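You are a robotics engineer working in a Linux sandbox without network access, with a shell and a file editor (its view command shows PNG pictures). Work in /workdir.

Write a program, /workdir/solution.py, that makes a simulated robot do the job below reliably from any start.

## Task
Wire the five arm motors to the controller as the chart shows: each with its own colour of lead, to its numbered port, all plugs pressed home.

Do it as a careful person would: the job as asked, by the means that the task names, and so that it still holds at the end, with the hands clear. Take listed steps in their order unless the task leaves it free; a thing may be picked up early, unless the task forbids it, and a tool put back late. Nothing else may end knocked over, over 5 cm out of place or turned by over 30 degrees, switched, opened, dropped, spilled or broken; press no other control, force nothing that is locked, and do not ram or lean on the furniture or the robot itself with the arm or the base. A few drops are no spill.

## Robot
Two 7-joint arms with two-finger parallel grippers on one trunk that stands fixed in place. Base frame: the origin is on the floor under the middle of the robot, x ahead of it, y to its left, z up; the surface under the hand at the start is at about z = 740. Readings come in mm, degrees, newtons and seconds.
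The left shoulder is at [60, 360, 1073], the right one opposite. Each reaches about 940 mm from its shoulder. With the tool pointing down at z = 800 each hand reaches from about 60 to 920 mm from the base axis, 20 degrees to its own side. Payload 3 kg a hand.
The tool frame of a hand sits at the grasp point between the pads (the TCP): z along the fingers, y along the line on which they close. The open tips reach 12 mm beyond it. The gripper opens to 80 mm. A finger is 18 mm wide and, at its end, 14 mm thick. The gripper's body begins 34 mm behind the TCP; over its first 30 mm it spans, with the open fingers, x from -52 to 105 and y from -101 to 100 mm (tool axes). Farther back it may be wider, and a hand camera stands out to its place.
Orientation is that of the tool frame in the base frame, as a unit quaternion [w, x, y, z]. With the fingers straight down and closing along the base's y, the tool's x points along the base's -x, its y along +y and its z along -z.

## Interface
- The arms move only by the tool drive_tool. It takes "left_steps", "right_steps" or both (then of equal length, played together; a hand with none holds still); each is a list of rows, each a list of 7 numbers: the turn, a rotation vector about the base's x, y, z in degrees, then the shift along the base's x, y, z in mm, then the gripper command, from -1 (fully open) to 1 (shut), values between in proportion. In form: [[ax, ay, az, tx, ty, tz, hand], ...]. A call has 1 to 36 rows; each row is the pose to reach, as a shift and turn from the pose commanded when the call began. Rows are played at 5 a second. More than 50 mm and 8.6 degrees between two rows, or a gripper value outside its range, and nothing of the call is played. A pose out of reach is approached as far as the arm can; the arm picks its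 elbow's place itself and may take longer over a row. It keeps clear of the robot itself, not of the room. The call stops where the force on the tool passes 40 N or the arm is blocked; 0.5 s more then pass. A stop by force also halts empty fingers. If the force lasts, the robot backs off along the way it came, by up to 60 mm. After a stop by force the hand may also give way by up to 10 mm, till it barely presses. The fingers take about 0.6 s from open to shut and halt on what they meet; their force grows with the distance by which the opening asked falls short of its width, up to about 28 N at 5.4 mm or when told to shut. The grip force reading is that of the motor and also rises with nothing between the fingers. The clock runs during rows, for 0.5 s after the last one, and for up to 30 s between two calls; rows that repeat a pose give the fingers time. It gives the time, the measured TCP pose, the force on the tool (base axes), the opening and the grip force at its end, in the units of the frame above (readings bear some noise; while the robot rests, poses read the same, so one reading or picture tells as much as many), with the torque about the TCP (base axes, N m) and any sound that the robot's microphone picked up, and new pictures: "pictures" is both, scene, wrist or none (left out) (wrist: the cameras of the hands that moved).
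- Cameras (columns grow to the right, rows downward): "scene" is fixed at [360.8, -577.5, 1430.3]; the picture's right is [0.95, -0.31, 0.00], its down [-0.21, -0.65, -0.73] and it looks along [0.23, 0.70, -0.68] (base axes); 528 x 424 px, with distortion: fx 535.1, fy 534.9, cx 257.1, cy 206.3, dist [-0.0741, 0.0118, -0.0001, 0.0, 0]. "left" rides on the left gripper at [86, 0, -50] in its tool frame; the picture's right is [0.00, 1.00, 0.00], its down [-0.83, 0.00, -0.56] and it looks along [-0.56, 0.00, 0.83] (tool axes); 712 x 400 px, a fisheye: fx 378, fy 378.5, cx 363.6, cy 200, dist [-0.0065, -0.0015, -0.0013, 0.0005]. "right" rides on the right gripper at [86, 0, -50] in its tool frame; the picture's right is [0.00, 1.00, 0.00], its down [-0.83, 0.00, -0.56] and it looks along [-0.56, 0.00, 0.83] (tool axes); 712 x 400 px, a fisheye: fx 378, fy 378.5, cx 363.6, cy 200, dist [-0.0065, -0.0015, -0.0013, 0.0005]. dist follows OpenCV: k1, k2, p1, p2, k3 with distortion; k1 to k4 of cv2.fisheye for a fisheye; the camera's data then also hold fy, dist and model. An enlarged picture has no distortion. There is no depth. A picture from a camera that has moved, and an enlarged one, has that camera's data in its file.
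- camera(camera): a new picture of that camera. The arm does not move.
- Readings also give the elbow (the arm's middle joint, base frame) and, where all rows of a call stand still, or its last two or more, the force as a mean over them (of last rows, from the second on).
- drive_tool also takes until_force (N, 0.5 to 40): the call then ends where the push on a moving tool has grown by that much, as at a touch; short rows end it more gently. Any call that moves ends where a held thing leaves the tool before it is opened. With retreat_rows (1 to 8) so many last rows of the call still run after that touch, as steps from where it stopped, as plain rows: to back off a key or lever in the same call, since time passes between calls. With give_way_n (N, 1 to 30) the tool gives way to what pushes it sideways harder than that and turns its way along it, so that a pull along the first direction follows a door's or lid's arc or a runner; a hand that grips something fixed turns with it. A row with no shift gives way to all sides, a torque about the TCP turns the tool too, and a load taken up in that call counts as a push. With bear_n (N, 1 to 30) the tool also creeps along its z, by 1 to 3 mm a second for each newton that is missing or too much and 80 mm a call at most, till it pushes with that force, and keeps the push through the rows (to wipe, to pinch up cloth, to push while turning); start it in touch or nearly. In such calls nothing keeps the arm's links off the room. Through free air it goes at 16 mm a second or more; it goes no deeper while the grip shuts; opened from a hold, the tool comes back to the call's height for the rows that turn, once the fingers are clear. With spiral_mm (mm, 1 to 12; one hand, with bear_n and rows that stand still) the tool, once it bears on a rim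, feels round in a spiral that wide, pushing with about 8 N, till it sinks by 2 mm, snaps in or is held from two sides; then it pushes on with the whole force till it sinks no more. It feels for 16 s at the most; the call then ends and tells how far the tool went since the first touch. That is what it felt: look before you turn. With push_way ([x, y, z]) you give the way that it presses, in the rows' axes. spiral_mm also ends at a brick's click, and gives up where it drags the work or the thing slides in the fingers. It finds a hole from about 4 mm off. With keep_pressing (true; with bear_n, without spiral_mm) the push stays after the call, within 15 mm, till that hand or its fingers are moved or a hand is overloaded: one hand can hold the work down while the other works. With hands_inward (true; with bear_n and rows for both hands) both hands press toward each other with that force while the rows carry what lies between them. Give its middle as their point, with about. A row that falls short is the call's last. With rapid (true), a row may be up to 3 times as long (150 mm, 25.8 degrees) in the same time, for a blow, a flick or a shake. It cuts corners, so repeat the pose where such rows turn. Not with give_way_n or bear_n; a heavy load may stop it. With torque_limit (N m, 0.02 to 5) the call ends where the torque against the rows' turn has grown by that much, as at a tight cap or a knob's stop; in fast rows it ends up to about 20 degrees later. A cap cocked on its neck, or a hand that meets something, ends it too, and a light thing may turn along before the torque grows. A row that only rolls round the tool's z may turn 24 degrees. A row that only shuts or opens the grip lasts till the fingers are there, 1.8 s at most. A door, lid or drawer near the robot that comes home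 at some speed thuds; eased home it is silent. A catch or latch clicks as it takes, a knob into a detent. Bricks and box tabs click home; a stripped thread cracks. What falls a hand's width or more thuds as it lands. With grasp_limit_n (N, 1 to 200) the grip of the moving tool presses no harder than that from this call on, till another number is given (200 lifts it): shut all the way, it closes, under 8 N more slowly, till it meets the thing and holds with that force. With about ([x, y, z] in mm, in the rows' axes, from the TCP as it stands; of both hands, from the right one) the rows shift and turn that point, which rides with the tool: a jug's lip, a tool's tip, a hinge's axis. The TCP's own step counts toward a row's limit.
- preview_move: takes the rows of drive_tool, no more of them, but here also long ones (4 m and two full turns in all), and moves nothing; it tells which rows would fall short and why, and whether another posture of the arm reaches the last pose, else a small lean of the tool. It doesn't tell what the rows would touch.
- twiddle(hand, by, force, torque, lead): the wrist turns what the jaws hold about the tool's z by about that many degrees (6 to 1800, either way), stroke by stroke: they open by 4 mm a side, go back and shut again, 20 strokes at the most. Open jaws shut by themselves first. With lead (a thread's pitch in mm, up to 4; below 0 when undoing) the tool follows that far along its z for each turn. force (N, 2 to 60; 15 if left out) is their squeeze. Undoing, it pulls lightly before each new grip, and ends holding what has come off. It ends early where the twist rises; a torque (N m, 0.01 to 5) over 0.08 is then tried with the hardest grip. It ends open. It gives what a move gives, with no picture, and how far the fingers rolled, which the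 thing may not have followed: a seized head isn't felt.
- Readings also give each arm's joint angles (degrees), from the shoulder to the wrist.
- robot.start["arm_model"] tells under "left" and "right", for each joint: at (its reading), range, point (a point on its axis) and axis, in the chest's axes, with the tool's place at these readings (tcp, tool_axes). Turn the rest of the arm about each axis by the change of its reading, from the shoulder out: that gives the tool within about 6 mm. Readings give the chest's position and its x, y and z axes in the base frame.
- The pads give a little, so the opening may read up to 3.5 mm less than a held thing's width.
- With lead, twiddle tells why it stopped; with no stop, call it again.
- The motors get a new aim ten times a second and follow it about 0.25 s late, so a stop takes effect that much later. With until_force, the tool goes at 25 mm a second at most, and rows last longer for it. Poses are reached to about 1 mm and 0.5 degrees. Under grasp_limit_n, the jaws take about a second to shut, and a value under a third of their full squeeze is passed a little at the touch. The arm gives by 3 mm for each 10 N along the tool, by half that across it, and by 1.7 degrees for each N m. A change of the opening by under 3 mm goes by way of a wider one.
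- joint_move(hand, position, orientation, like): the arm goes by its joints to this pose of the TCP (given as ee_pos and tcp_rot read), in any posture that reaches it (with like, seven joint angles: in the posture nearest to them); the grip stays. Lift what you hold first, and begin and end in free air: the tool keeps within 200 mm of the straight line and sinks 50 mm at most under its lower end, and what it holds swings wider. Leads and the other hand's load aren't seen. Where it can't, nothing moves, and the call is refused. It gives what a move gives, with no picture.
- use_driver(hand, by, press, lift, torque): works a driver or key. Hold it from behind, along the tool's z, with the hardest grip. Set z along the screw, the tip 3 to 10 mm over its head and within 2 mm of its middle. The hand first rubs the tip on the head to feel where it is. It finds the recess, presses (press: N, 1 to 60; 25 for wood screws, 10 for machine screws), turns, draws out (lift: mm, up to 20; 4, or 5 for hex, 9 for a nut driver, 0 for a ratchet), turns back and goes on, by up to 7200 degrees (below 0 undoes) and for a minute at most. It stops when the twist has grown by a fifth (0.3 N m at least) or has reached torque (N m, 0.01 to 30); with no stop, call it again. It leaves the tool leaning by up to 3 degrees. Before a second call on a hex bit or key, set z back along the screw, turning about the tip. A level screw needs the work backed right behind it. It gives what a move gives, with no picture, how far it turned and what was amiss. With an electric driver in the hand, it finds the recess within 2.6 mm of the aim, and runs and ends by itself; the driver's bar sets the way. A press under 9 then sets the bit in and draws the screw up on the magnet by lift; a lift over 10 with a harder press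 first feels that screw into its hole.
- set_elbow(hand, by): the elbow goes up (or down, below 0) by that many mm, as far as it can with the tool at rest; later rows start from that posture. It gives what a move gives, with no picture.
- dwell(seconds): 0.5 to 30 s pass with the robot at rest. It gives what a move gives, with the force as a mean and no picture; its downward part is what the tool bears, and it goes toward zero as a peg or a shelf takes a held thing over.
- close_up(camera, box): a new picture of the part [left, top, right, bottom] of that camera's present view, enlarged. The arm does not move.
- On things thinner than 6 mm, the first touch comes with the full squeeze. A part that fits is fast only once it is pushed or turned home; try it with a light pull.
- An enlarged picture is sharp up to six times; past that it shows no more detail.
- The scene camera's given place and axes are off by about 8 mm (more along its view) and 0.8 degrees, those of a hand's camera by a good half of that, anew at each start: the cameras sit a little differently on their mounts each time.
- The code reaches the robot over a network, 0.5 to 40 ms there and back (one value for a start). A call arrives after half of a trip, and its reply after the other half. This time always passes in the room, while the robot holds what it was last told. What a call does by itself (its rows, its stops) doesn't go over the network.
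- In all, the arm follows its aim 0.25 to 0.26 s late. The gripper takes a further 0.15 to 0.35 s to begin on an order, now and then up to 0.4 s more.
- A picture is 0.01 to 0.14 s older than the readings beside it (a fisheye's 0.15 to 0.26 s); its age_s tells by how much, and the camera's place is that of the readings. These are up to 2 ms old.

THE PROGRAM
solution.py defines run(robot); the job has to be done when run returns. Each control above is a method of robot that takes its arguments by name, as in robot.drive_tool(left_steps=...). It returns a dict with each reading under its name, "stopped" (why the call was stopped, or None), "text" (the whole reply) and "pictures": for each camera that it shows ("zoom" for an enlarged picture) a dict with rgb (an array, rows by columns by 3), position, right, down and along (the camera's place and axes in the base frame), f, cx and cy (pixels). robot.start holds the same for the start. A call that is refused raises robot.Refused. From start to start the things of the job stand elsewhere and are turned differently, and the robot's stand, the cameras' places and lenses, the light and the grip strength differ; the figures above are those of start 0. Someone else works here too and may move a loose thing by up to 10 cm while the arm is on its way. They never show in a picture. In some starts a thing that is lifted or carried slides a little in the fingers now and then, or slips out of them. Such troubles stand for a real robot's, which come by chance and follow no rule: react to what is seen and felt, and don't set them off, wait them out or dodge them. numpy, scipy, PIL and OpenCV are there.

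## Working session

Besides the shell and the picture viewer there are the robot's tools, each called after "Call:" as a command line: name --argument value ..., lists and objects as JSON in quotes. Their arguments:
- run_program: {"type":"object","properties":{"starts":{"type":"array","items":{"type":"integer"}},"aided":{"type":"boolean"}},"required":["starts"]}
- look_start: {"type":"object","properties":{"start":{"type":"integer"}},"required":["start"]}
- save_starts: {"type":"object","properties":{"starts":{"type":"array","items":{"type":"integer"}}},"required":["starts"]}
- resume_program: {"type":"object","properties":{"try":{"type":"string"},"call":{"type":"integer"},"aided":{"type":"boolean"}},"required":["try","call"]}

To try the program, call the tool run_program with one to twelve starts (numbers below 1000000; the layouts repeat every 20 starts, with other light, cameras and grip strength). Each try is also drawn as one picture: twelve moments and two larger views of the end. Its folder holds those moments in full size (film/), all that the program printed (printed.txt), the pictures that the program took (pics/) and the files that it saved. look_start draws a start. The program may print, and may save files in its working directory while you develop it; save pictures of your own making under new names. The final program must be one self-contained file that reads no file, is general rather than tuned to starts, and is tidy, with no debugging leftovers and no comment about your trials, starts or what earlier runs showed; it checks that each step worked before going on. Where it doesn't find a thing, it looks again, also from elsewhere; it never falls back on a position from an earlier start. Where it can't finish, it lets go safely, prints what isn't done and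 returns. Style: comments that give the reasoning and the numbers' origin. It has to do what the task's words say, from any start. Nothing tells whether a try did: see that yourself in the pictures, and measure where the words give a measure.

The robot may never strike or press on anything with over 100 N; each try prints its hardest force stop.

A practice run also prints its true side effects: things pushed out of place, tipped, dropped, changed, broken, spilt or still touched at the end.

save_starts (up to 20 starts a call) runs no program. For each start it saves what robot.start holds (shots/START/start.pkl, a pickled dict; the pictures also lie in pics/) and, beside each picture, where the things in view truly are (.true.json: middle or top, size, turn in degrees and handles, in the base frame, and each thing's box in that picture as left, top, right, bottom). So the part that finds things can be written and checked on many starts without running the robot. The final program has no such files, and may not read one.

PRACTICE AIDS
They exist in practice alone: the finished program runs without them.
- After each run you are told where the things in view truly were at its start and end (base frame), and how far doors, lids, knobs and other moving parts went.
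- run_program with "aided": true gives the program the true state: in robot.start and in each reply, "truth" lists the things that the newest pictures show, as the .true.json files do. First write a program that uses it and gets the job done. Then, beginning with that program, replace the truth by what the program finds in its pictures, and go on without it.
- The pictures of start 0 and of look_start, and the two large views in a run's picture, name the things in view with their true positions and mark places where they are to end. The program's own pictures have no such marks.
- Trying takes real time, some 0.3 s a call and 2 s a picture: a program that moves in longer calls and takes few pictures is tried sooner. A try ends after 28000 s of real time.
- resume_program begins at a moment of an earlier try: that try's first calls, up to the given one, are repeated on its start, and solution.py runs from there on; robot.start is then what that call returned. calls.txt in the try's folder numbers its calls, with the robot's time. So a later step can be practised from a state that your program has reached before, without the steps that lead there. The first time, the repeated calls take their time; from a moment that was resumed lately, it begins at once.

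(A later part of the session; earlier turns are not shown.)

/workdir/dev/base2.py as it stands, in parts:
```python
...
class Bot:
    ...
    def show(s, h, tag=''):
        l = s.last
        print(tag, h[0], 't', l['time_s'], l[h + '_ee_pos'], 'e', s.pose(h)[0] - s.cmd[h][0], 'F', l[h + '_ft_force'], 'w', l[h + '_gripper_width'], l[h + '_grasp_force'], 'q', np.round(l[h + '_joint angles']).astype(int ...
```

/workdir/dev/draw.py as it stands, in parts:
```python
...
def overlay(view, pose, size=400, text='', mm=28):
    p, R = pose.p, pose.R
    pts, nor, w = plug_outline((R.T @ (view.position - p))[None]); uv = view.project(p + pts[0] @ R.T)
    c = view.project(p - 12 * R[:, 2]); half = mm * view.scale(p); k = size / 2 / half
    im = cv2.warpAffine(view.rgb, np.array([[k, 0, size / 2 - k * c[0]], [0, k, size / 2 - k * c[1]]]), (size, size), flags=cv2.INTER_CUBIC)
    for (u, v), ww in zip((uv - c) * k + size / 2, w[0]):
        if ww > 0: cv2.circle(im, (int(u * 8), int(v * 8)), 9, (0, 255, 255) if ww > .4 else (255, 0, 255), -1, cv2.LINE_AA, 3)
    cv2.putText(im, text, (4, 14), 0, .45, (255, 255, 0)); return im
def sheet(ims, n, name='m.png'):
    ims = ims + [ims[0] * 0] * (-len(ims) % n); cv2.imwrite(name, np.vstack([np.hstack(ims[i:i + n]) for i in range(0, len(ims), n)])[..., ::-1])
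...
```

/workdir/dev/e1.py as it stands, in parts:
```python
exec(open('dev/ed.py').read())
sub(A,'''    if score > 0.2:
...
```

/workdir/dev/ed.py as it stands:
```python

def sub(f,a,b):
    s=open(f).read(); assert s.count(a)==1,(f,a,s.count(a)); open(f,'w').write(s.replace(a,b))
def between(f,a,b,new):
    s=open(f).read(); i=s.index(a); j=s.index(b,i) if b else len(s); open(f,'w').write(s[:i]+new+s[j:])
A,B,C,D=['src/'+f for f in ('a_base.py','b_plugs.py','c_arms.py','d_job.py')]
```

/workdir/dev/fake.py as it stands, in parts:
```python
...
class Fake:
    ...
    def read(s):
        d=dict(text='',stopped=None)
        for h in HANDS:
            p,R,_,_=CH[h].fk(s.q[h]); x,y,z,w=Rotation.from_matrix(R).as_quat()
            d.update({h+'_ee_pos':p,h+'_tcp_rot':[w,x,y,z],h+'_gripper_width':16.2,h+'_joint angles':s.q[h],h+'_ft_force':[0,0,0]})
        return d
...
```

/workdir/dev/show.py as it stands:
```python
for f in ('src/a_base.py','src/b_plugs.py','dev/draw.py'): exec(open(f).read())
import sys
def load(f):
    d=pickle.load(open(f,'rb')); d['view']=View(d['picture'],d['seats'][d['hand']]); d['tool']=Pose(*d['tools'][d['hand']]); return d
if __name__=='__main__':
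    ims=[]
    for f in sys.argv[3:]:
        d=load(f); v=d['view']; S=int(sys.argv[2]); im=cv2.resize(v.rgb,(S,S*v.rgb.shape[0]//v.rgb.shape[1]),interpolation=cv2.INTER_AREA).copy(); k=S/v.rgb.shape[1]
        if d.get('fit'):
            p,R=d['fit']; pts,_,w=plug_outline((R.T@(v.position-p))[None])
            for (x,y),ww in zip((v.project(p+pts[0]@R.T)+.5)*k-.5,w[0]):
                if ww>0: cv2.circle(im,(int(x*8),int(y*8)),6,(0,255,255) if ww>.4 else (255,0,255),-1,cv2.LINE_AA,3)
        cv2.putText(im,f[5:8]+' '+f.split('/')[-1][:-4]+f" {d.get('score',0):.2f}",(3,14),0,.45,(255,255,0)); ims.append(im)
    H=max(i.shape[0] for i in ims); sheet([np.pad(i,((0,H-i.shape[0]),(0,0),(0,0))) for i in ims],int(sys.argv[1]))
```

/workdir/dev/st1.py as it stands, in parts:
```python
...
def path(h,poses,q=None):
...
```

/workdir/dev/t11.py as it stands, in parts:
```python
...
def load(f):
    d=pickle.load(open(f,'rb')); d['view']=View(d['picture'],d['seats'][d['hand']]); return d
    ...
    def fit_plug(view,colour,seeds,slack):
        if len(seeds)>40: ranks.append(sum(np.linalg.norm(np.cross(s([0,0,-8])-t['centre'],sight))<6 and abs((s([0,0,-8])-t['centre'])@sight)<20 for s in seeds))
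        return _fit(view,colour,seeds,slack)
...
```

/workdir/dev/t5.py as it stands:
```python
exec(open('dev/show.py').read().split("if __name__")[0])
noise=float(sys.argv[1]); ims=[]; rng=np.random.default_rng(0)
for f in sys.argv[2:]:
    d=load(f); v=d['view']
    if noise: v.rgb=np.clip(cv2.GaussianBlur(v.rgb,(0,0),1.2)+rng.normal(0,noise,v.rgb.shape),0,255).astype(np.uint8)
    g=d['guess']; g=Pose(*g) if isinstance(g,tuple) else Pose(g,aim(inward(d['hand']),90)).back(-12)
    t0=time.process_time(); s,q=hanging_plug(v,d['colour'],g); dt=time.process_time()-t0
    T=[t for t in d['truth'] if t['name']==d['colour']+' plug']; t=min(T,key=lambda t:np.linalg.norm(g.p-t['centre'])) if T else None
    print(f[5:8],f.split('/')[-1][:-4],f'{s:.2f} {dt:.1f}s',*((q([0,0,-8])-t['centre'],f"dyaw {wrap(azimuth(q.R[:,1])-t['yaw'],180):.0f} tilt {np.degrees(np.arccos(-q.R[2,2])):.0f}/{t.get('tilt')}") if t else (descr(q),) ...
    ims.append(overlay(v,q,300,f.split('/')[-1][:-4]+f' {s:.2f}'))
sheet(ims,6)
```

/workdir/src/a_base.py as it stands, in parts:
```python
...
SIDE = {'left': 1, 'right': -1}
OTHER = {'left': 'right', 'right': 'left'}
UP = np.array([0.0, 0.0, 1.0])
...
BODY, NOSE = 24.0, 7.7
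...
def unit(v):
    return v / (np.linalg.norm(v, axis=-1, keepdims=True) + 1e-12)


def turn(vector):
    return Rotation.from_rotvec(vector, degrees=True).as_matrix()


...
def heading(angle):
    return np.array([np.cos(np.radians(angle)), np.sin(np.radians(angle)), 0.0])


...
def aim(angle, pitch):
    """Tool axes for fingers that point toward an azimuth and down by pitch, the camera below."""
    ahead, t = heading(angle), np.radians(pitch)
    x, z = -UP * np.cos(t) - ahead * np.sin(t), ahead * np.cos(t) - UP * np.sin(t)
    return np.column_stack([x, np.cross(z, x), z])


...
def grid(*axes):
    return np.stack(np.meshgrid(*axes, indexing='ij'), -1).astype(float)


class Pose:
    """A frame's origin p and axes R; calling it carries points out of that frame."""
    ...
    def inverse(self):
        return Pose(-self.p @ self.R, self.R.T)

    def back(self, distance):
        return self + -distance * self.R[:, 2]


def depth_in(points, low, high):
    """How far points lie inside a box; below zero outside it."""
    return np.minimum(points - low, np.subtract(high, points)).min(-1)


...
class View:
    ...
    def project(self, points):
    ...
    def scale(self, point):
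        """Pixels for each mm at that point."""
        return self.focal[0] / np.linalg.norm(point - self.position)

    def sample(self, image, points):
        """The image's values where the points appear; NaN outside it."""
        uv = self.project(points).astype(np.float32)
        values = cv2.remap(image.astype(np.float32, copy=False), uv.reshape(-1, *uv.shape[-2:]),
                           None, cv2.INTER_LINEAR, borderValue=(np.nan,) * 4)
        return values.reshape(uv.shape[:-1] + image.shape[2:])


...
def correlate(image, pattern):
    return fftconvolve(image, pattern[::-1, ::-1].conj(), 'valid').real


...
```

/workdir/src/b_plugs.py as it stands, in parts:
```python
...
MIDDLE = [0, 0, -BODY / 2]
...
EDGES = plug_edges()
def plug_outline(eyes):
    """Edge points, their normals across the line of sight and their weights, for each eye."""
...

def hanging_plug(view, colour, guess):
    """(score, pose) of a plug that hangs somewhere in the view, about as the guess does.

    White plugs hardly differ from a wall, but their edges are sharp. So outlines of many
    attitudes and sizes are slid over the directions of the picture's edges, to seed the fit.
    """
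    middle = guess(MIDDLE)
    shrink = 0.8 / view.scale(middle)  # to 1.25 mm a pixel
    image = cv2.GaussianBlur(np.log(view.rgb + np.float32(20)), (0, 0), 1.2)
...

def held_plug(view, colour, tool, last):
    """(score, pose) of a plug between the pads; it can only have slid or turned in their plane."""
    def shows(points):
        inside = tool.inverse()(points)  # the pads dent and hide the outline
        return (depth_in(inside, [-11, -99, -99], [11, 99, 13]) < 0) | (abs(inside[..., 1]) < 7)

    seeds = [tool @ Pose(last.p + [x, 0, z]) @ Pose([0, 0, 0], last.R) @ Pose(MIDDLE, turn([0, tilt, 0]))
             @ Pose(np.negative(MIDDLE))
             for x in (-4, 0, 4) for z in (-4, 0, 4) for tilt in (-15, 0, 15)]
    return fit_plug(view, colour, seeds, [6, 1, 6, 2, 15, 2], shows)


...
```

```bash
cd /workdir && python3 dev/show.py 4 370 runs/023_start26/033_hang_white.pkl runs/023_start28/034_hang_white.pkl runs/023_start23/035_hang_white.pkl runs/023_start23/037_hang_white.pkl runs/022_start26/147_hang_*.pkl runs/023_start26/085_hang_white.pkl runs/023_start28/091_hang_white.pkl runs/022_start26/174_hang_*.pkl runs/023_start26/066_hang_white.pkl runs/023_start26/055_hang_white.pkl runs/023_start26/039_hang_white.pkl runs/023_start28/040_hang_white.pkl; grep -h "hang #" runs/023_start2[368]/log.txt | cut -c1-170
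```

```text
  hang #23 0.75 guess [480.  -0. 998.] c [526.2 -24.4 985.1] yaw -76 tilt 13 | true [527.0, -21.0, 985.0] yaw -74 tilt 12
  hang #25 0.72 guess [478.2   0.4 997.8] c [466.7   6.2 996.3] yaw 6 tilt 10 | true [466.0, 6.0, 996.0] yaw 5 tilt 10
  hang #27 0.70 guess [466.7   6.2 996.3] c [462.8   5.5 996.3] yaw 5 tilt 9 | true [464.0, 6.0, 995.0] yaw 6 tilt 9
  hang #29 0.75 guess [462.8   5.5 996.3] c [463.3   5.3 995.7] yaw 7 tilt 9 | true [464.0, 6.0, 995.0] yaw 6 tilt 9
  hang #35 0.68 guess [480.   0. 998.] c [487.4 -17.3 990.7] yaw -16 tilt 16 | true [489.0, -8.0, 990.0] yaw -17 tilt 18
  hang #37 0.65 guess [487.4 -17.3 990.7] c [ 478.6    7.6 1006.7] yaw -17 tilt 32 | true [493.0, 27.0, 990.0] yaw -15 tilt 25
  hang #39 0.82 guess [ 478.6    7.6 1006.7] c [493.   24.  990.2] yaw -14 tilt 21 | true [493.0, 27.0, 990.0] yaw -15 tilt 25
  hang #41 0.88 guess [493.   24.  990.2] c [492.8  25.3 990. ] yaw -15 tilt 24 | true [493.0, 27.0, 990.0] yaw -15 tilt 25
  hang #76 0.76 guess [480.   0. 998.] c [509.3  26.9 994.3] yaw -47 tilt 14 | true [509.0, 28.0, 995.0] yaw -43 tilt 14
  hang #78 0.75 guess [480.5   1.8 997.8] c [476.3   8.4 998.2] yaw 1 tilt 12 | true [476.0, 9.0, 998.0] yaw 4 tilt 12
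  hang #80 0.67 guess [476.3   8.4 998.2] c [ 475.4    4.1 1001.7] yaw 7 tilt 17 | true [475.0, 8.0, 999.0] yaw 4 tilt 13
  hang #82 0.77 guess [ 475.4    4.1 1001.7] c [ 474.9    5.2 1001.2] yaw 4 tilt 15 | true [474.0, 8.0, 999.0] yaw 5 tilt 13
  hang #94 0.82 guess [ 440.  -90. 1198.] c [ 437.1  -82.3 1214.5] yaw -4 tilt 50 | true [434.0, -78.0, 1214.0] yaw -6 tilt 51
  hang #96 0.77 guess [ 444.6  -86.  1195.1] c [ 422.7  -87.5 1193.4] yaw 55 tilt 56 | true [422.0, -86.0, 1194.0] yaw 56 tilt 55
  hang #98 0.74 guess [ 422.7  -87.5 1193.4] c [ 423.7  -87.3 1193.4] yaw 58 tilt 56 | true [422.0, -86.0, 1194.0] yaw 56 tilt 55
  hang #23 0.71 guess [451.2  -0.  998. ] c [461.8  18.5 983.7] yaw -28 tilt 9 | true [462.0, 16.0, 983.0] yaw -22 tilt 7
  hang #25 0.75 guess [450.    0.4 997.9] c [457.8   2.7 999.2] yaw 5 tilt 9 | true [458.0, 2.0, 999.0] yaw 5 tilt 9
  hang #27 0.69 guess [457.8   2.7 999.2] c [457.2   0.4 998.4] yaw 6 tilt 9 | true [457.0, 0.0, 998.0] yaw 4 tilt 9
  hang #33 0.54 guess [451.2   0.  998. ] c [486.1 -24.  963.3] yaw -72 tilt 32 | true [465.0, 55.0, 992.0] yaw -14 tilt 28
  hang #35 0.48 guess [449.    3.7 996.8] c [ 466.7   47.9 1005.7] yaw 89 tilt 33 | true [398.0, -1.0, 1023.0] yaw 58 tilt 21
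  hang #39 0.63 guess [451.2   0.  998. ] c [440.8  23.  989.6] yaw 7 tilt 16 | true [441.0, 27.0, 990.0] yaw 10 tilt 20
  hang #41 0.80 guess [440.8  23.  989.6] c [445.6  28.9 990. ] yaw 10 tilt 19 | true [445.0, 29.0, 990.0] yaw 9 tilt 20
  hang #43 0.77 guess [445.6  28.9 990. ] c [446.1  28.9 990.2] yaw 9 tilt 20 | true [446.0, 29.0, 990.0] yaw 9 tilt 20
  hang #55 0.62 guess [ 440.  -90. 1198.] c [ 417.5  -54.8 1200.6] yaw -70 tilt 15 | true [417.0, -57.0, 1201.0] yaw -63 tilt 15
  hang #57 0.67 guess [ 439.6  -87.9 1197.7] c [ 441.1  -85.6 1197.4] yaw 16 tilt 13 | true [441.0, -87.0, 1197.0] yaw 20 tilt 14
  hang #66 0.53 guess [451.2   0.  998. ] c [ 461.5   31.3 1001.2] yaw 69 tilt 13 | true [461.0, 33.0, 1001.0] yaw 67 tilt 14
  hang #68 0.72 guess [450.9  -1.7 997.8] c [453.4   2.5 998.2] yaw -1 tilt 16 | true [453.0, 1.0, 999.0] yaw -3 tilt 15
  hang #70 0.68 guess [453.4   2.5 998.2] c [453.1  -1.5 999.6] yaw -5 tilt 13 | true [453.0, 0.0, 999.0] yaw -3 tilt 14
  hang #72 0.71 guess [453.1  -1.5 999.6] c [453.   -0.1 999.5] yaw -4 tilt 14 | true [453.0, 0.0, 999.0] yaw -3 tilt 14
  hang #85 0.61 guess [ 440.  -90. 1198.] c [ 445.9 -136.5 1142.3] yaw 82 tilt 52 | true [426.0, -66.0, 1198.0] yaw -31 tilt 74
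  hang #87 0.33 guess [ 442.3  -84.1 1194.9] c [ 438.   -75.6 1285.2] yaw 72 tilt 92 | true [387.0, -133.0, 1251.0] yaw 86 tilt 74
  hang #24 0.72 guess [480.  -0. 998.] c [475.   16.5 982.1] yaw -24 tilt 5 | true [477.0, 12.0, 982.0] yaw -20 tilt 4
  hang #26 0.78 guess [479.6   0.6 998. ] c [495.5   7.3 999.2] yaw 2 tilt 6 | true [496.0, 6.0, 999.0] yaw 3 tilt 6
  hang #28 0.70 guess [495.5   7.3 999.2] c [495.7   7.2 999. ] yaw 2 tilt 5 | true [496.0, 6.0, 999.0] yaw 3 tilt 6
  hang #34 0.54 guess [480.   0. 998.] c [515.  -22.9 966.4] yaw -72 tilt 33 | true [495.0, 56.0, 995.0] yaw -14 tilt 28
  hang #36 0.48 guess [477.8   3.7 996.7] c [495.1  49.5 988.6] yaw 90 tilt 24 | true [426.0, -1.0, 1022.0] yaw 59 tilt 22
  hang #40 0.66 guess [480.   0. 998.] c [468.8  29.5 990.5] yaw -4 tilt 21 | true [469.0, 28.0, 991.0] yaw 10 tilt 20
  hang #42 0.74 guess [468.8  29.5 990.5] c [473.3  28.5 991.7] yaw 10 tilt 19 | true [474.0, 30.0, 991.0] yaw 10 tilt 21
  hang #44 0.80 guess [473.3  28.5 991.7] c [473.9  28.5 991.7] yaw 10 tilt 20 | true [474.0, 30.0, 991.0] yaw 10 tilt 21
  hang #59 0.78 guess [ 440.  -90. 1198.] c [ 444.7  -59.4 1205.7] yaw -48 tilt 14 | true [445.0, -60.0, 1206.0] yaw -45 tilt 14
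  hang #61 0.79 guess [ 440.2  -88.1 1197.8] c [ 443.   -95.1 1198.4] yaw 16 tilt 4 | true [440.0, -86.0, 1199.0] yaw 20 tilt 14
  hang #63 0.76 guess [ 443.   -95.1 1198.4] c [ 439.6  -88.4 1199.1] yaw 19 tilt 12 | true [439.0, -87.0, 1199.0] yaw 20 tilt 14
  hang #65 0.77 guess [ 439.6  -88.4 1199.1] c [ 441.4  -91.1 1198.6] yaw 19 tilt 7 | true [439.0, -87.0, 1199.0] yaw 20 tilt 14
  hang #67 0.64 guess [ 441.4  -91.1 1198.6] c [ 440.6  -90.5 1198.9] yaw 16 tilt 9 | true [440.0, -87.0, 1199.0] yaw 20 tilt 14
  hang #77 0.73 guess [480.   0. 998.] c [ 503.4   14.1 1005.2] yaw -90 tilt 14 | true [504.0, 13.0, 1005.0] yaw 86 tilt 14
  hang #79 0.68 guess [480.4   1.9 997.8] c [479.    4.6 998.6] yaw -6 tilt 14 | true [479.0, 5.0, 998.0] yaw -5 tilt 14
  hang #91 0.62 guess [ 440.  -90. 1198.] c [ 445.6 -136.  1133.4] yaw -68 tilt 29 | true [433.0, -58.0, 1218.0] yaw -56 tilt 54
  hang #93 0.41 guess [ 438.5  -86.4 1197. ] c [ 432.2 -108.3 1231.6] yaw -34 tilt 70 | true [365.0, -78.0, 1275.0] yaw 28 tilt 51
```

View /workdir/m.png

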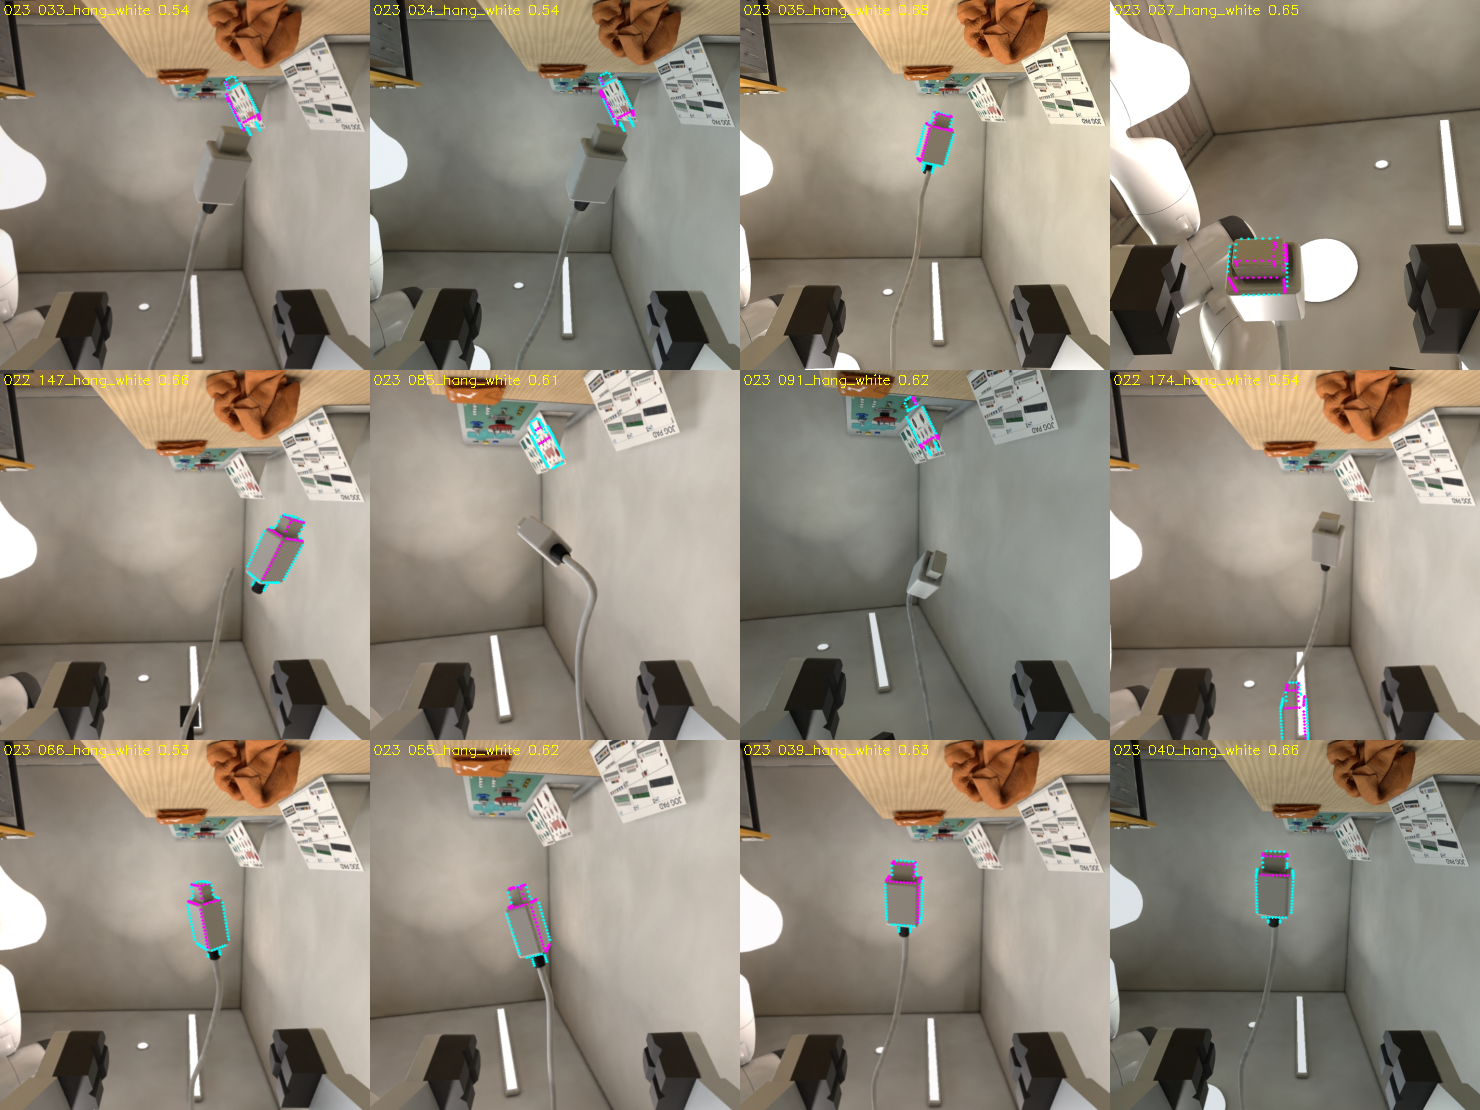

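```bash
cd /workdir && cat > dev/first.py <<'EOF'
for f in ('src/a_base.py','src/b_plugs.py','src/c_arms.py','src/d_job.py','dev/draw.py'): exec(open(f).read())
import sys,re,glob,os
def rich(x):
    if isinstance(x, tuple) and len(x) == 3 and isinstance(x[0], str) and x[0] == 'POSE': return Pose(x[1], x[2])
    return x
out=[]
for run in sys.argv[1:]:
    st=sorted(int(re.findall(r'state_(\d+)',f)[0]) for f in glob.glob(run+'/state_*.pkl'))
    H=sorted((int(os.path.basename(f)[:3]),f) for f in glob.glob(run+'/*_hang_*.pkl'))
    for a,b in zip(st,st[1:]+[9999]):
        hs=[f for n,f in H if a<n<=b]
        if not hs: continue
        S=pickle.load(open(f'{run}/state_{a}.pkl','rb'))['job']; d=pickle.load(open(hs[0],'rb'))
        holder=OTHER[d['hand']]; held=rich(S['held'][holder]); tool=Pose(*d['tools'][holder]); g=Pose(*d['guess'])
        T=[t for t in d['truth'] if t['name']==d['colour']+' plug']
        if not T: continue
        t=min(T,key=lambda t:np.linalg.norm(g.p-t['centre'])); c=np.array(t['centre'])
        rear=-tool.R@held.R[:,2]; isrear=held.R[2,2]>.85; way=unit((tool.R[:,0] if isrear else rear)*[1,1,0])
        boot=(tool@held)([0,0,-BODY]); o=c-boot; o2=c-tool.p
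        out.append((('rear' if isrear else 'nose+x' if held.R[0,2]>.7 else 'nose-x' if held.R[0,2]<-.7 else 'other'),run[5:],a,d['colour'],holder[0],f"rear z {rear[2]:.2f} from boot: along {o@way:.0f} across {o@np.cross(UP,way)*SIDE[holder]:.0f} z {o[2]:.0f} | from tcp along {o2@way:.0f} z {o2[2]:.0f} | tilt {t.get('tilt')} miss {(c-g([0,0,-8])).round()}"))
for o in sorted(out): print(*o)
EOF
python3 dev/first.py runs/02[0-3]*_start* runs/019*
```

```text
nose+x 021_start21 215 white l rear z 0.17 from boot: along 43 across 3 z -213 | from tcp along 57 z -221 | tilt 49 miss [  4. -12.   5.]
nose+x 022_start26 145 white r rear z 0.34 from boot: along 21 across 34 z -224 | from tcp along 45 z -219 | tilt 18 miss [35. -0.  1.]
nose+x 023_start23 33 white r rear z -0.18 from boot: along 13 across 9 z -239 | from tcp along 37 z -247 | tilt 18 miss [ 9. -8. -8.]
nose+x 023_start26 31 white r rear z -0.18 from boot: along 75 across 15 z -235 | from tcp along 100 z -243 | tilt 28 miss [14. 55. -6.]
nose+x 023_start26 37 white r rear z -0.18 from boot: along 49 across 2 z -239 | from tcp along 74 z -247 | tilt 20 miss [-10.  27.  -8.]
nose+x 023_start28 32 white r rear z -0.18 from boot: along 77 across 14 z -235 | from tcp along 102 z -241 | tilt 28 miss [15. 56. -3.]
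nose+x 023_start28 38 white r rear z -0.17 from boot: along 51 across 1 z -239 | from tcp along 75 z -246 | tilt 20 miss [-11.  28.  -7.]
nose-x 020_start20 21 yellow r rear z -0.34 from boot: along 55 across 1 z -247 | from tcp along 63 z -260 | tilt 2 miss [ -1. -17. -16.]
nose-x 020_start20 76 green l rear z -0.34 from boot: along 51 across 22 z -242 | from tcp along 59 z -254 | tilt 9 miss [-22.  15. -10.]
nose-x 020_start20 84 green l rear z -0.34 from boot: along 42 across 8 z -244 | from tcp along 51 z -257 | tilt 7 miss [-10.   2. -13.]
nose-x 021_start21 22 yellow r rear z 0.01 from boot: along 47 across -26 z -241 | from tcp along 58 z -253 | tilt 9 miss [ 27. -13. -21.]
nose-x 021_start21 72 green l rear z -0.00 from boot: along 39 across -8 z -235 | from tcp along 50 z -246 | tilt 10 miss [  8.   5. -15.]
nose-x 021_start21 135 white l rear z -0.34 from boot: along 44 across -0 z -244 | from tcp along 53 z -257 | tilt 5 miss [ -2.   7. -14.]
nose-x 022_start23 21 yellow r rear z 0.00 from boot: along 74 across 41 z -234 | from tcp along 84 z -246 | tilt 7 miss [-42. -39. -15.]
nose-x 022_start23 76 green l rear z -0.19 from boot: along 58 across 21 z -237 | from tcp along 67 z -250 | tilt 8 miss [-21.  22. -11.]
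nose-x 022_start26 22 yellow r rear z -0.18 from boot: along 53 across -25 z -242 | from tcp along 62 z -254 | tilt 8 miss [ 24. -18. -15.]
nose-x 022_start26 82 green l rear z -0.17 from boot: along 35 across 7 z -244 | from tcp along 44 z -256 | tilt 8 miss [ -7.   0. -18.]
nose-x 022_start26 133 white l rear z -0.18 from boot: along 51 across 1 z -244 | from tcp along 61 z -256 | tilt 3 miss [ -0.  16. -16.]
nose-x 023_start22 21 white l rear z 0.12 from boot: along 64 across 2 z -230 | from tcp along 75 z -240 | tilt 3 miss [ -3.  30. -13.]
nose-x 023_start23 21 white l rear z 0.14 from boot: along 8 across -48 z -230 | from tcp along 23 z -240 | tilt 12 miss [ 47. -21. -13.]
nose-x 023_start23 74 white r rear z -0.17 from boot: along 8 across -29 z -229 | from tcp along 17 z -241 | tilt 14 miss [29. 28. -3.]
nose-x 023_start26 21 white l rear z -0.18 from boot: along 53 across -10 z -241 | from tcp along 62 z -253 | tilt 7 miss [ 11.  16. -15.]
nose-x 023_start28 22 white l rear z -0.18 from boot: along 49 across 5 z -241 | from tcp along 57 z -253 | tilt 4 miss [ -3.  12. -16.]
rear 020_start20 38 yellow r rear z 0.94 from boot: along 48 across -13 z -204 | from tcp along 48 z -203 | tilt 12 miss [13. -3. -4.]
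rear 020_start20 101 green l rear z 0.94 from boot: along 41 across 8 z -203 | from tcp along 41 z -202 | tilt 10 miss [-5. -7. -2.]
rear 021_start21 40 yellow r rear z 0.94 from boot: along 41 across -19 z -209 | from tcp along 41 z -209 | tilt 17 miss [19.  6. -9.]
rear 021_start21 88 green l rear z 0.94 from boot: along 36 across -18 z -200 | from tcp along 37 z -200 | tilt 20 miss [17. -7. -1.]
rear 021_start21 151 white l rear z 0.94 from boot: along 39 across 19 z -201 | from tcp along 39 z -201 | tilt 13 miss [-14. -13.  -1.]
rear 021_start21 198 white l rear z 0.94 from boot: along 39 across 20 z -183 | from tcp along 39 z -182 | tilt 43 miss [-21.   4.  17.]
rear 022_start23 40 yellow r rear z 0.94 from boot: along 36 across -20 z -205 | from tcp along 36 z -206 | tilt 20 miss [20.  9. -5.]
rear 022_start23 92 green l rear z 0.94 from boot: along 37 across 16 z -201 | from tcp along 37 z -201 | tilt 16 miss [-17.  -8.  -1.]
rear 022_start26 40 yellow r rear z 0.94 from boot: along 35 across -18 z -205 | from tcp along 35 z -205 | tilt 16 miss [20. 10. -5.]
rear 022_start26 99 green l rear z 0.94 from boot: along 37 across 22 z -201 | from tcp along 38 z -200 | tilt 19 miss [-21.  -6.  -1.]
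rear 022_start26 161 white r rear z 0.94 from boot: along 35 across -14 z -197 | from tcp along 34 z -197 | tilt 33 miss [15. 10.  5.]
rear 022_start26 167 white r rear z 0.94 from boot: along 40 across -13 z -199 | from tcp along 39 z -199 | tilt 31 miss [ 9. 11.  1.]
rear 022_start26 172 white r rear z 0.94 from boot: along 33 across -16 z -199 | from tcp along 33 z -199 | tilt 32 miss [19.  4.  2.]
rear 023_start22 37 white l rear z 0.94 from boot: along 35 across 18 z -199 | from tcp along 35 z -198 | tilt 23 miss [-19. -10.   1.]
rear 023_start23 92 white r rear z 0.94 from boot: along 31 across 7 z -183 | from tcp along 31 z -183 | tilt 51 miss [-6. 12. 16.]
rear 023_start26 53 white r rear z 0.94 from boot: along 6 across 6 z -197 | from tcp along 6 z -197 | tilt 15 miss [-23.  33.   3.]
rear 023_start26 64 white r rear z 1.00 from boot: along 23 across 4 z -197 | from tcp along 10 z -197 | tilt 14 miss [10. 33.  3.]
rear 023_start26 83 white r rear z 0.94 from boot: along 30 across 22 z -200 | from tcp along 29 z -199 | tilt 74 miss [-14.  24.   0.]
rear 023_start28 57 white r rear z 0.94 from boot: along 18 across -17 z -192 | from tcp along 18 z -192 | tilt 14 miss [ 5. 30.  8.]
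rear 023_start28 75 white r rear z 1.00 from boot: along 30 across -16 z -192 | from tcp along 23 z -193 | tilt 14 miss [24. 13.  7.]
rear 023_start28 89 white r rear z 0.94 from boot: along 17 across 20 z -181 | from tcp along 18 z -180 | tilt 54 miss [-7. 32. 20.]
```

```bash
cd /workdir && sed -E 's/ F\[[^]]*\]//g; s/ +/ /g' runs/023_start28/log.txt | cut -c1-200 | sed -n '/REGROUP #93/,$p' | head -30; ls runs/023_start28/film; python3 dev/show.py 2 700 runs/023_start28/10[01]_lying_white.pkl
```

```text
REGROUP #93 t200.6 white setbacks 3 afresh True {'left': None, 'right': 'rear'} []
 #94 t203.7 n1 l [420.1, -20.6, 1223.1] w34.1 q[ 26 -27 14 141 104 40 -117]
 #95 t207.8 n18 l [651.8, 239.4, 1081.2] w34.1 q[ 6 9 6 105 -1 66 -78]
 #96 t215.2 n34 r [478.6, -169.1, 782.0] w16.1 q[ 16 22 9 144 28 12 -92]
 #97 t216.3 n1 r [478.6, -169.1, 782.0] w43.7 q[ 16 22 9 144 28 12 -92]
 #98 t218.6 n9 r [477.3, -167.6, 981.3] w43.7 q[ 18 -9 5 144 15 42 -78]
STEP #98 t218.6 white {'left': None, 'right': None} [] 22:57:10
 #99 t221.0 n9 l [500.7, 141.5, 1060.6] w50.2 q[ 13 -9 13 130 3 58 -66] r [501.0, -261.1, 1061.4] w50.1 q[ 11 -16 1 137 1 58 -78]
 lying #100 2.1s [] | true [(503.0, -257.0, 869.0, 100.0), (541.0, -249.0, 1033.0, -45.0)]
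 lying #101 2.5s [] | true [(504.0, -260.0, 869.0, 100.0), (541.0, -250.0, 1032.0, -45.0)]
REGROUP #101 t221.0 white setbacks 4 afresh False {'left': None, 'right': None} []
 #102 t228.4 n1 l [500.8, 141.7, 1060.5] w34.1 q[ 13 -9 13 130 3 58 -66]
 #103 t231.1 n11 l [650.6, 238.9, 1079.2] w34.1 q[ 6 9 6 105 -1 66 -78]
 #104 t232.1 n1 r [500.9, -261.1, 1061.2] w33.9 q[ 11 -16 1 137 1 58 -78]
 #105 t234.8 n11 r [651.7, -358.9, 1078.4] w33.9 q[ 5 7 -5 108 1 64 -90]
STEP #105 t234.8 white {'left': None, 'right': None} [] 22:57:56
stopped by hook
END #105 t234.8 real 572s cpu 64s []
00_0s.png
01_18s.png
02_41s.png
03_56s.png
04_75s.png
05_94s.png
06_115s.png
07_130s.png
08_153s.png
09_177s.png
10_215s.png
11_235s.png
```

View /workdir/m.png

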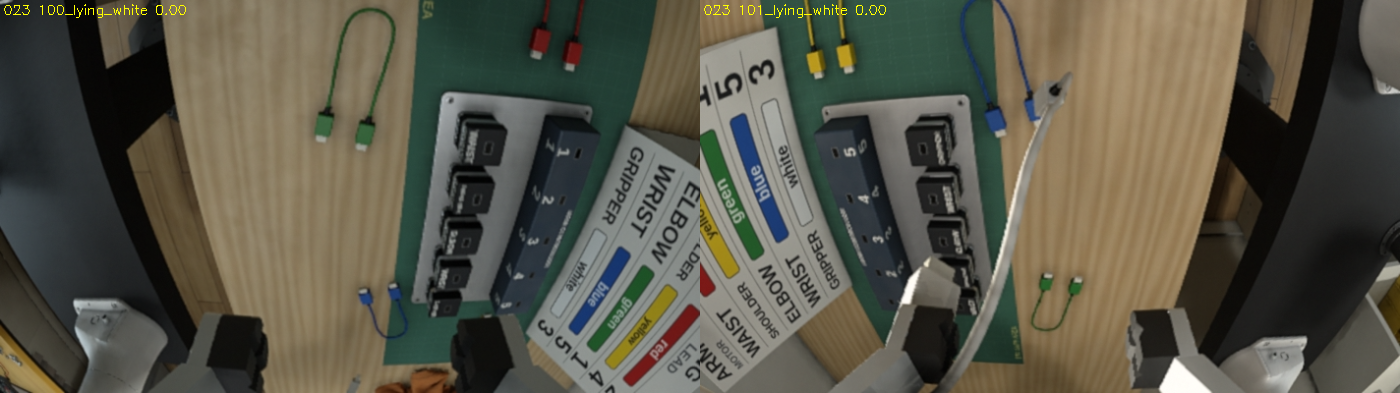

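```bash
cd /workdir && cat > /tmp/p.py <<'EOF'
exec(open('dev/ed.py').read())
sub(B,'''        return (depth_in(inside, [-11, -99, -99], [11, 99, 13]) < 0) | (abs(inside[..., 1]) < 7)
''','''        return (((depth_in(inside, [-11, -99, -99], [11, 99, 13]) < 0) | (abs(inside[..., 1]) < 7))
                & np.isfinite(view.sample(view.rgb[..., 0], points)))
''')
between(B,'def hanging_plug','def held_plug','''def hanging_plug(view, colour, guess, spread=1):
    """(score, pose) of a plug that hangs somewhere in the view, about as the guess does.

    White plugs hardly differ from a wall, but their edges are sharp. So outlines of many
    attitudes and sizes are slid over the directions of the picture's edges, to seed the fit.
    """
    middle = guess(MIDDLE)
    shrink = 0.8 / view.scale(middle)  # to 1.25 mm a pixel
    image = cv2.GaussianBlur(np.log(view.rgb + np.float32(20)), (0, 0), 1.2)
    # As a squared complex number a gradient keeps its direction and loses its sign.
    field = ((cv2.Scharr(image, -1, 1, 0) + 1j * cv2.Scharr(image, -1, 0, 1)) ** 2).sum(2)
    field /= abs(field) + 12 * np.median(abs(field)) + 0.01
    field = cv2.resize(np.dstack([field.real, field.imag, abs(field)]), None, None, shrink, shrink, cv2.INTER_AREA)
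    plain = 1 - cv2.medianBlur(np.uint8(255 * field[..., 2]), 11)[5:-5, 5:-5] / np.float32(255)  # unlike a poster
    field = np.pad(cv2.GaussianBlur(field[..., :2], (0, 0), 0.9) @ np.complex64([1, 1j]), 20)
    field /= abs(field) + 0.15  # or the cable, which is all edge, would outshine the plug
    sight = middle - view.position
    level = unit(np.cross(sight, UP))
    poses, matches = [], []
    for far, yaw, sway, nod in itertools.product(
            1.13 ** np.arange(-1 - spread, 2 + spread), (0, 45, 90, 135),
            12 * np.arange(-1 - 2 * spread, 2 + 2 * spread), 20 * np.arange(-0.5 - spread, 1 + spread)):
        R = turn(sway * np.cross(level, UP) + nod * level) @ turn(yaw * UP) @ guess.R
        pose = Pose(view.position + far * sight, R).back(-BODY / 2)
        points, normal, weight = (part[0] for part in plug_outline(pose.inverse()([view.position])))
        at = view.project(pose(points))
        across = unit(view.project(pose(points + 0.1 * normal)) - at) @ [1, 1j]
        pattern = np.zeros((51, 51), np.complex64)
        column, row = np.rint((at - view.project(middle)) * shrink + 25).astype(int).clip(0, 50).T
        weight = weight * (2 - EDGES[1][:, 2])  # crosswise edges tell it from cable and wood grain
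        np.add.at(pattern, (row, column), across ** 2 * weight / np.sqrt(weight.sum()))
        poses.append(pose)
        matches.append(correlate(field, pattern))
    # A lamp or a finger may match best, so the seeds are shared out among several places.
    pixels, seeds = grid(*map(np.arange, plain.shape)), []
    off = np.linalg.norm(pixels - view.project(middle)[::-1] * shrink + 5, axis=-1)
    matches = matches * np.float32(plain * np.exp(-(off / 110) ** 2))  # it seldom hangs over 50 from the guess
    for share in (40, 20, 15, 10, 10):
        near = np.linalg.norm(pixels - pixels.reshape(-1, 2)[matches.max(0).argmax()], axis=-1) < 18
        for k in np.argsort(-matches[:, near].max(1))[:share]:
            ray = view.ray((pixels[near][matches[k, near].argmax(), ::-1] + 25.5 - 20) / shrink)
            swing = turn(np.degrees(np.cross(unit(sight), ray)))
            seeds.append(Pose(view.position, swing) @ (poses[k] + -view.position))
        matches[:, near] = 0
    fits = [fit_plug(view, colour, seeds, [12, 12, 12, 15, 15, 25])]
    # A plug turned the other way has much the same outline, so all turns get a second chance.
    seeds = [fits[0][1] @ Pose([0, 0, 0], turn(yaw * UP)) + far * (fits[0][1].p - view.position)
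             for yaw in range(0, 180, 15) for far in (-0.05, 0, 0.05)]
    fits.append(fit_plug(view, colour, seeds, [12, 12, 12, 15, 15, 15]))
    # Nine in ten true fits score over 0.67; under that, the search is widened once.
    if spread == 1 and max(score for score, _ in fits) < 0.67:
        fits.append(hanging_plug(view, colour, guess, 2))
    return max(fits, key=lambda fit: fit[0])


''')
EOF
python3 /tmp/p.py; cat dev/t11.py; python3 dev/t5.py 0 runs/023_start26/033_hang_white.pkl runs/023_start28/034_hang_white.pkl runs/023_start23/035_hang_white.pkl runs/023_start23/037_hang_white.pkl  runs/023_start26/085_hang_white.pkl runs/023_start28/091_hang_white.pkl runs/022_start26/174_hang_*.pkl runs/023_start26/066_hang_white.pkl runs/023_start26/055_hang_white.pkl runs/023_start26/035_hang_white.pkl runs/023_start26/087_hang_white.pkl runs/023_start28/093_hang_white.pkl
```

```text
import sys
src=open('src/a_base.py').read()+open('src/b_plugs.py').read()
for a,b in zip(sys.argv[1::2],sys.argv[2::2]):
    assert a in src,a; src=src.replace(a,b)
exec(src); exec(open('dev/draw.py').read())
def load(f):
    d=pickle.load(open(f,'rb')); d['view']=View(d['picture'],d['seats'][d['hand']]); return d
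E=[];_fit=fit_plug; ranks=[]
for f in sorted(f for f in glob.glob('runs/0*/*hang*.pkl') if int(f[5:8])>=11):
    if '016_start20/027' in f or '018_start20/023' in f: continue
    d=load(f); v=d['view']; g=d['guess']; g=Pose(*g) if isinstance(g,tuple) else Pose(g,aim(inward(d['hand']),90)).back(-12)
    T=[t for t in d['truth'] if t['name']==d['colour']+' plug']
    if not T: continue
    t=min(T,key=lambda t:np.linalg.norm(g.p-t['centre'])); sight=unit(t['centre']-v.position)
    def fit_plug(view,colour,seeds,slack):
        if len(seeds)>40: ranks.append(sum(np.linalg.norm(np.cross(s([0,0,-8])-t['centre'],sight))<6 and abs((s([0,0,-8])-t['centre'])@sight)<20 for s in seeds))
        return _fit(view,colour,seeds,slack)
    s,q=hanging_plug(v,d['colour'],g); e=q([0,0,-8])-t['centre']
    E.append((s,e@sight,np.linalg.norm(np.cross(e,sight)),wrap(azimuth(q.R[:,1])-t['yaw'],180),np.degrees(np.arccos(-q.R[2,2]))-t.get('tilt',0),COLOURS.index(d['colour']),np.linalg.norm(t['centre']-v.position)))
    if s<.55 or np.linalg.norm(e)>12 or abs(E[-1][3])>12: print('BAD',f,np.array(E[-1]))
E=np.array(E); print('good seeds',np.sort(ranks)[:10],'min score',np.sort(E[:,0])[:4].round(2).tolist())
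for c in set(E[:,5]):
  for near in (1,0):
    e=E[(E[:,5]==c)&((E[:,6]<165)==near)]; print(COLOURS[int(c)],'near' if near else 'far',len(e),'score %.2f depth %.1f+-%.1f lat %.1f yaw %.1f tilt %.1f'%(e[:,0].mean(),e[:,1].mean(),e[:,1].std(),np.median(e[:,2]),np.sqrt((e[:,3]**2).mean()),np.sqrt((e[:,4]**2).mean())))
023 033_hang_white 0.46 13.3s [-0.8 13.8 27.4] dyaw 20 tilt 32/28
023 034_hang_white 0.45 12.6s [  4.9 -30.1  13.9] dyaw 9 tilt 43/28
023 035_hang_white 0.68 3.3s [-1.7 -9.5  0.7] dyaw -1 tilt 16/18
023 037_hang_white 0.70 6.6s [-1.7 -5.   0.2] dyaw -2 tilt 48/25
023 085_hang_white 0.65 11.8s [ 1.1 -4.6  0.6] dyaw -1 tilt 74/74
023 091_hang_white 0.48 12.1s [-21.6  18.2  25.5] dyaw 59 tilt 7/54
022 174_hang_white 0.56 11.5s [ 0.5 -2.4  0.1] dyaw -3 tilt 28/32
023 066_hang_white 0.52 11.7s [ 0.6 -3.   0.4] dyaw 1 tilt 12/14
023 055_hang_white 0.63 12.3s [ 0.6  1.7 -0.3] dyaw -6 tilt 15/15
023 035_hang_white 0.41 6.3s [ 37.5  20.4 -36.9] dyaw -20 tilt 48/21
023 087_hang_white 0.39 6.1s [ -2.9  52.4 -68.1] dyaw 7 tilt 91/74
023 093_hang_white 0.48 6.1s [ 57.9  36.4 -72.3] dyaw -29 tilt 92/51
```

View /workdir/m.png

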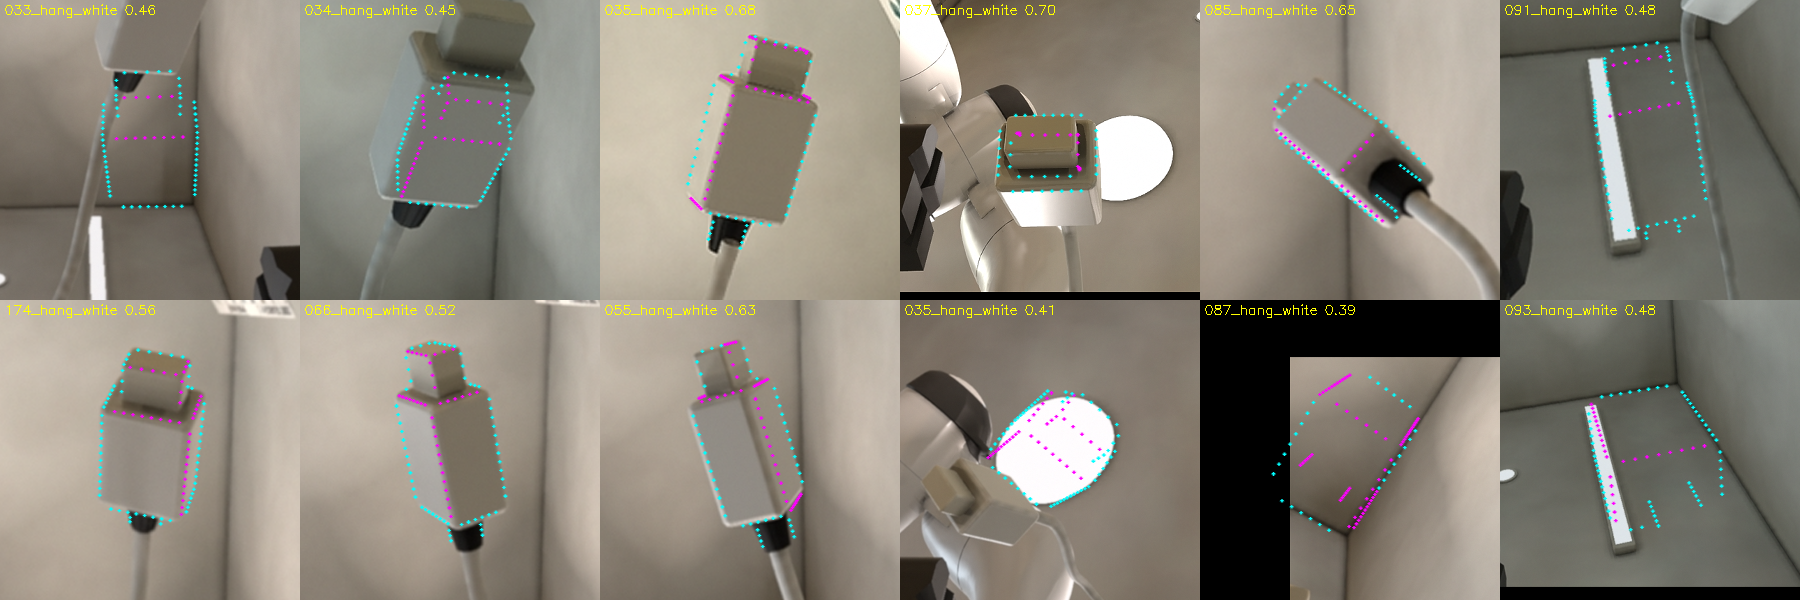

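```bash
cd /workdir && cat > dev/t13.py <<'EOF'
exec(open('dev/show.py').read().split("if __name__")[0])
_fit=fit_plug; ims=[]
for f in sys.argv[1:]:
    d=load(f); v=d['view']; g=Pose(*d['guess']); T=[t for t in d['truth'] if t['name']==d['colour']+' plug']; t=min(T,key=lambda t:np.linalg.norm(g.p-t['centre']))
    seeds=[Pose(t['centre'], turn(heading(a) * t.get('tilt', 0)) @ aim(y, 90)).back(-8) for a in range(0, 360, 30) for y in range(0,180,20)]
    s,q=_fit(v,d['colour'],seeds,[3,3,3,10,10,10]); print(f,'true fit',round(s,2),q([0,0,-8])-t['centre'],'ratio',np.linalg.norm(q(MIDDLE)-v.position)/np.linalg.norm(g(MIDDLE)-v.position))
    ims.append(overlay(v,q,300,f'{s:.2f}')); sight=unit(q(MIDDLE)-v.position)
    def fit_plug(view,colour,seeds,slack):
        if len(seeds)>40:
            e=[(k,np.linalg.norm(np.cross(s(MIDDLE)-q(MIDDLE),sight)).round(1),((s(MIDDLE)-q(MIDDLE))@sight).round(),np.degrees(np.arccos(s.R[:,2]@q.R[:,2])).round()) for k,s in enumerate(seeds)]
            print('  ',[tuple(map(float,x)) for x in sorted(e,key=lambda x:x[1]+abs(x[2])/5+x[3]/8)[:4]])
        return _fit(view,colour,seeds,slack)
    print('  ',hanging_plug(v,d['colour'],g)[0])
sheet(ims,5)
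EOF
python3 dev/t13.py runs/023_start26/033_hang_white.pkl runs/023_start28/034_hang_white.pkl runs/023_start28/091_hang_white.pkl runs/023_start23/037_hang_white.pkl runs/023_start26/035_hang_white.pkl
```

```text
runs/023_start26/033_hang_white.pkl true fit 0.48 [1.4 1.7 1.3] ratio 0.7029714299758841
   [(3.0, 2.9, 15.0, 12.0), (0.0, 3.2, 15.0, 12.0), (19.0, 4.1, 15.0, 12.0), (21.0, 4.1, 15.0, 12.0)]
   [(14.0, 2.6, -2.0, 11.0), (0.0, 2.6, -2.0, 12.0), (33.0, 2.9, -2.0, 13.0), (23.0, 2.8, -2.0, 30.0)]
   0.4585320837985675
runs/023_start28/034_hang_white.pkl true fit 0.6 [0.4 1.8 1.4] ratio 0.6815246518531405
   [(30.0, 1.9, 18.0, 13.0), (28.0, 2.6, 18.0, 13.0), (11.0, 4.1, 18.0, 11.0), (3.0, 4.3, 18.0, 14.0)]
   [(0.0, 2.8, 2.0, 11.0), (12.0, 2.8, 2.0, 14.0), (8.0, 3.5, 2.0, 28.0), (15.0, 3.1, 2.0, 33.0)]
   0.4510459905947826
runs/023_start28/091_hang_white.pkl true fit 0.68 [-0.4 -0.4 -0. ] ratio 0.8594638189299911
   [(60.0, 27.5, 2.0, 21.0), (45.0, 28.5, 2.0, 20.0), (56.0, 25.0, -16.0, 27.0), (41.0, 26.1, -16.0, 20.0)]
   [(65.0, 11.8, 4.0, 103.0), (67.0, 11.8, 4.0, 104.0), (56.0, 24.3, -15.0, 9.0), (72.0, 11.9, 24.0, 103.0)]
   0.48134634265190557
runs/023_start23/037_hang_white.pkl true fit 0.66 [-0.1 -1.5  0.4] ratio 0.7782366881814143
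   [(44.0, 7.2, 0.0, 14.0), (54.0, 6.5, 14.0, 7.0), (43.0, 7.4, 14.0, 13.0), (86.0, 11.8, 0.0, 4.0)]
   [(27.0, 7.2, 0.0, 14.0), (8.0, 5.8, 1.0, 26.0), (33.0, 5.8, 1.0, 27.0), (26.0, 7.4, 14.0, 13.0)]
   0.7003074172812173
runs/023_start26/035_hang_white.pkl true fit 0.62 [-0.2 -0.5  1.4] ratio 1.2640894759506216
   [(79.0, 10.9, -41.0, 63.0), (83.0, 15.6, -41.0, 45.0), (75.0, 12.2, -74.0, 21.0), (47.0, 12.7, -74.0, 20.0)]
   [(55.0, 12.7, -74.0, 20.0), (25.0, 16.9, -59.0, 16.0), (38.0, 17.6, -59.0, 11.0), (57.0, 13.0, -74.0, 27.0)]
   0.41108147829953834
```

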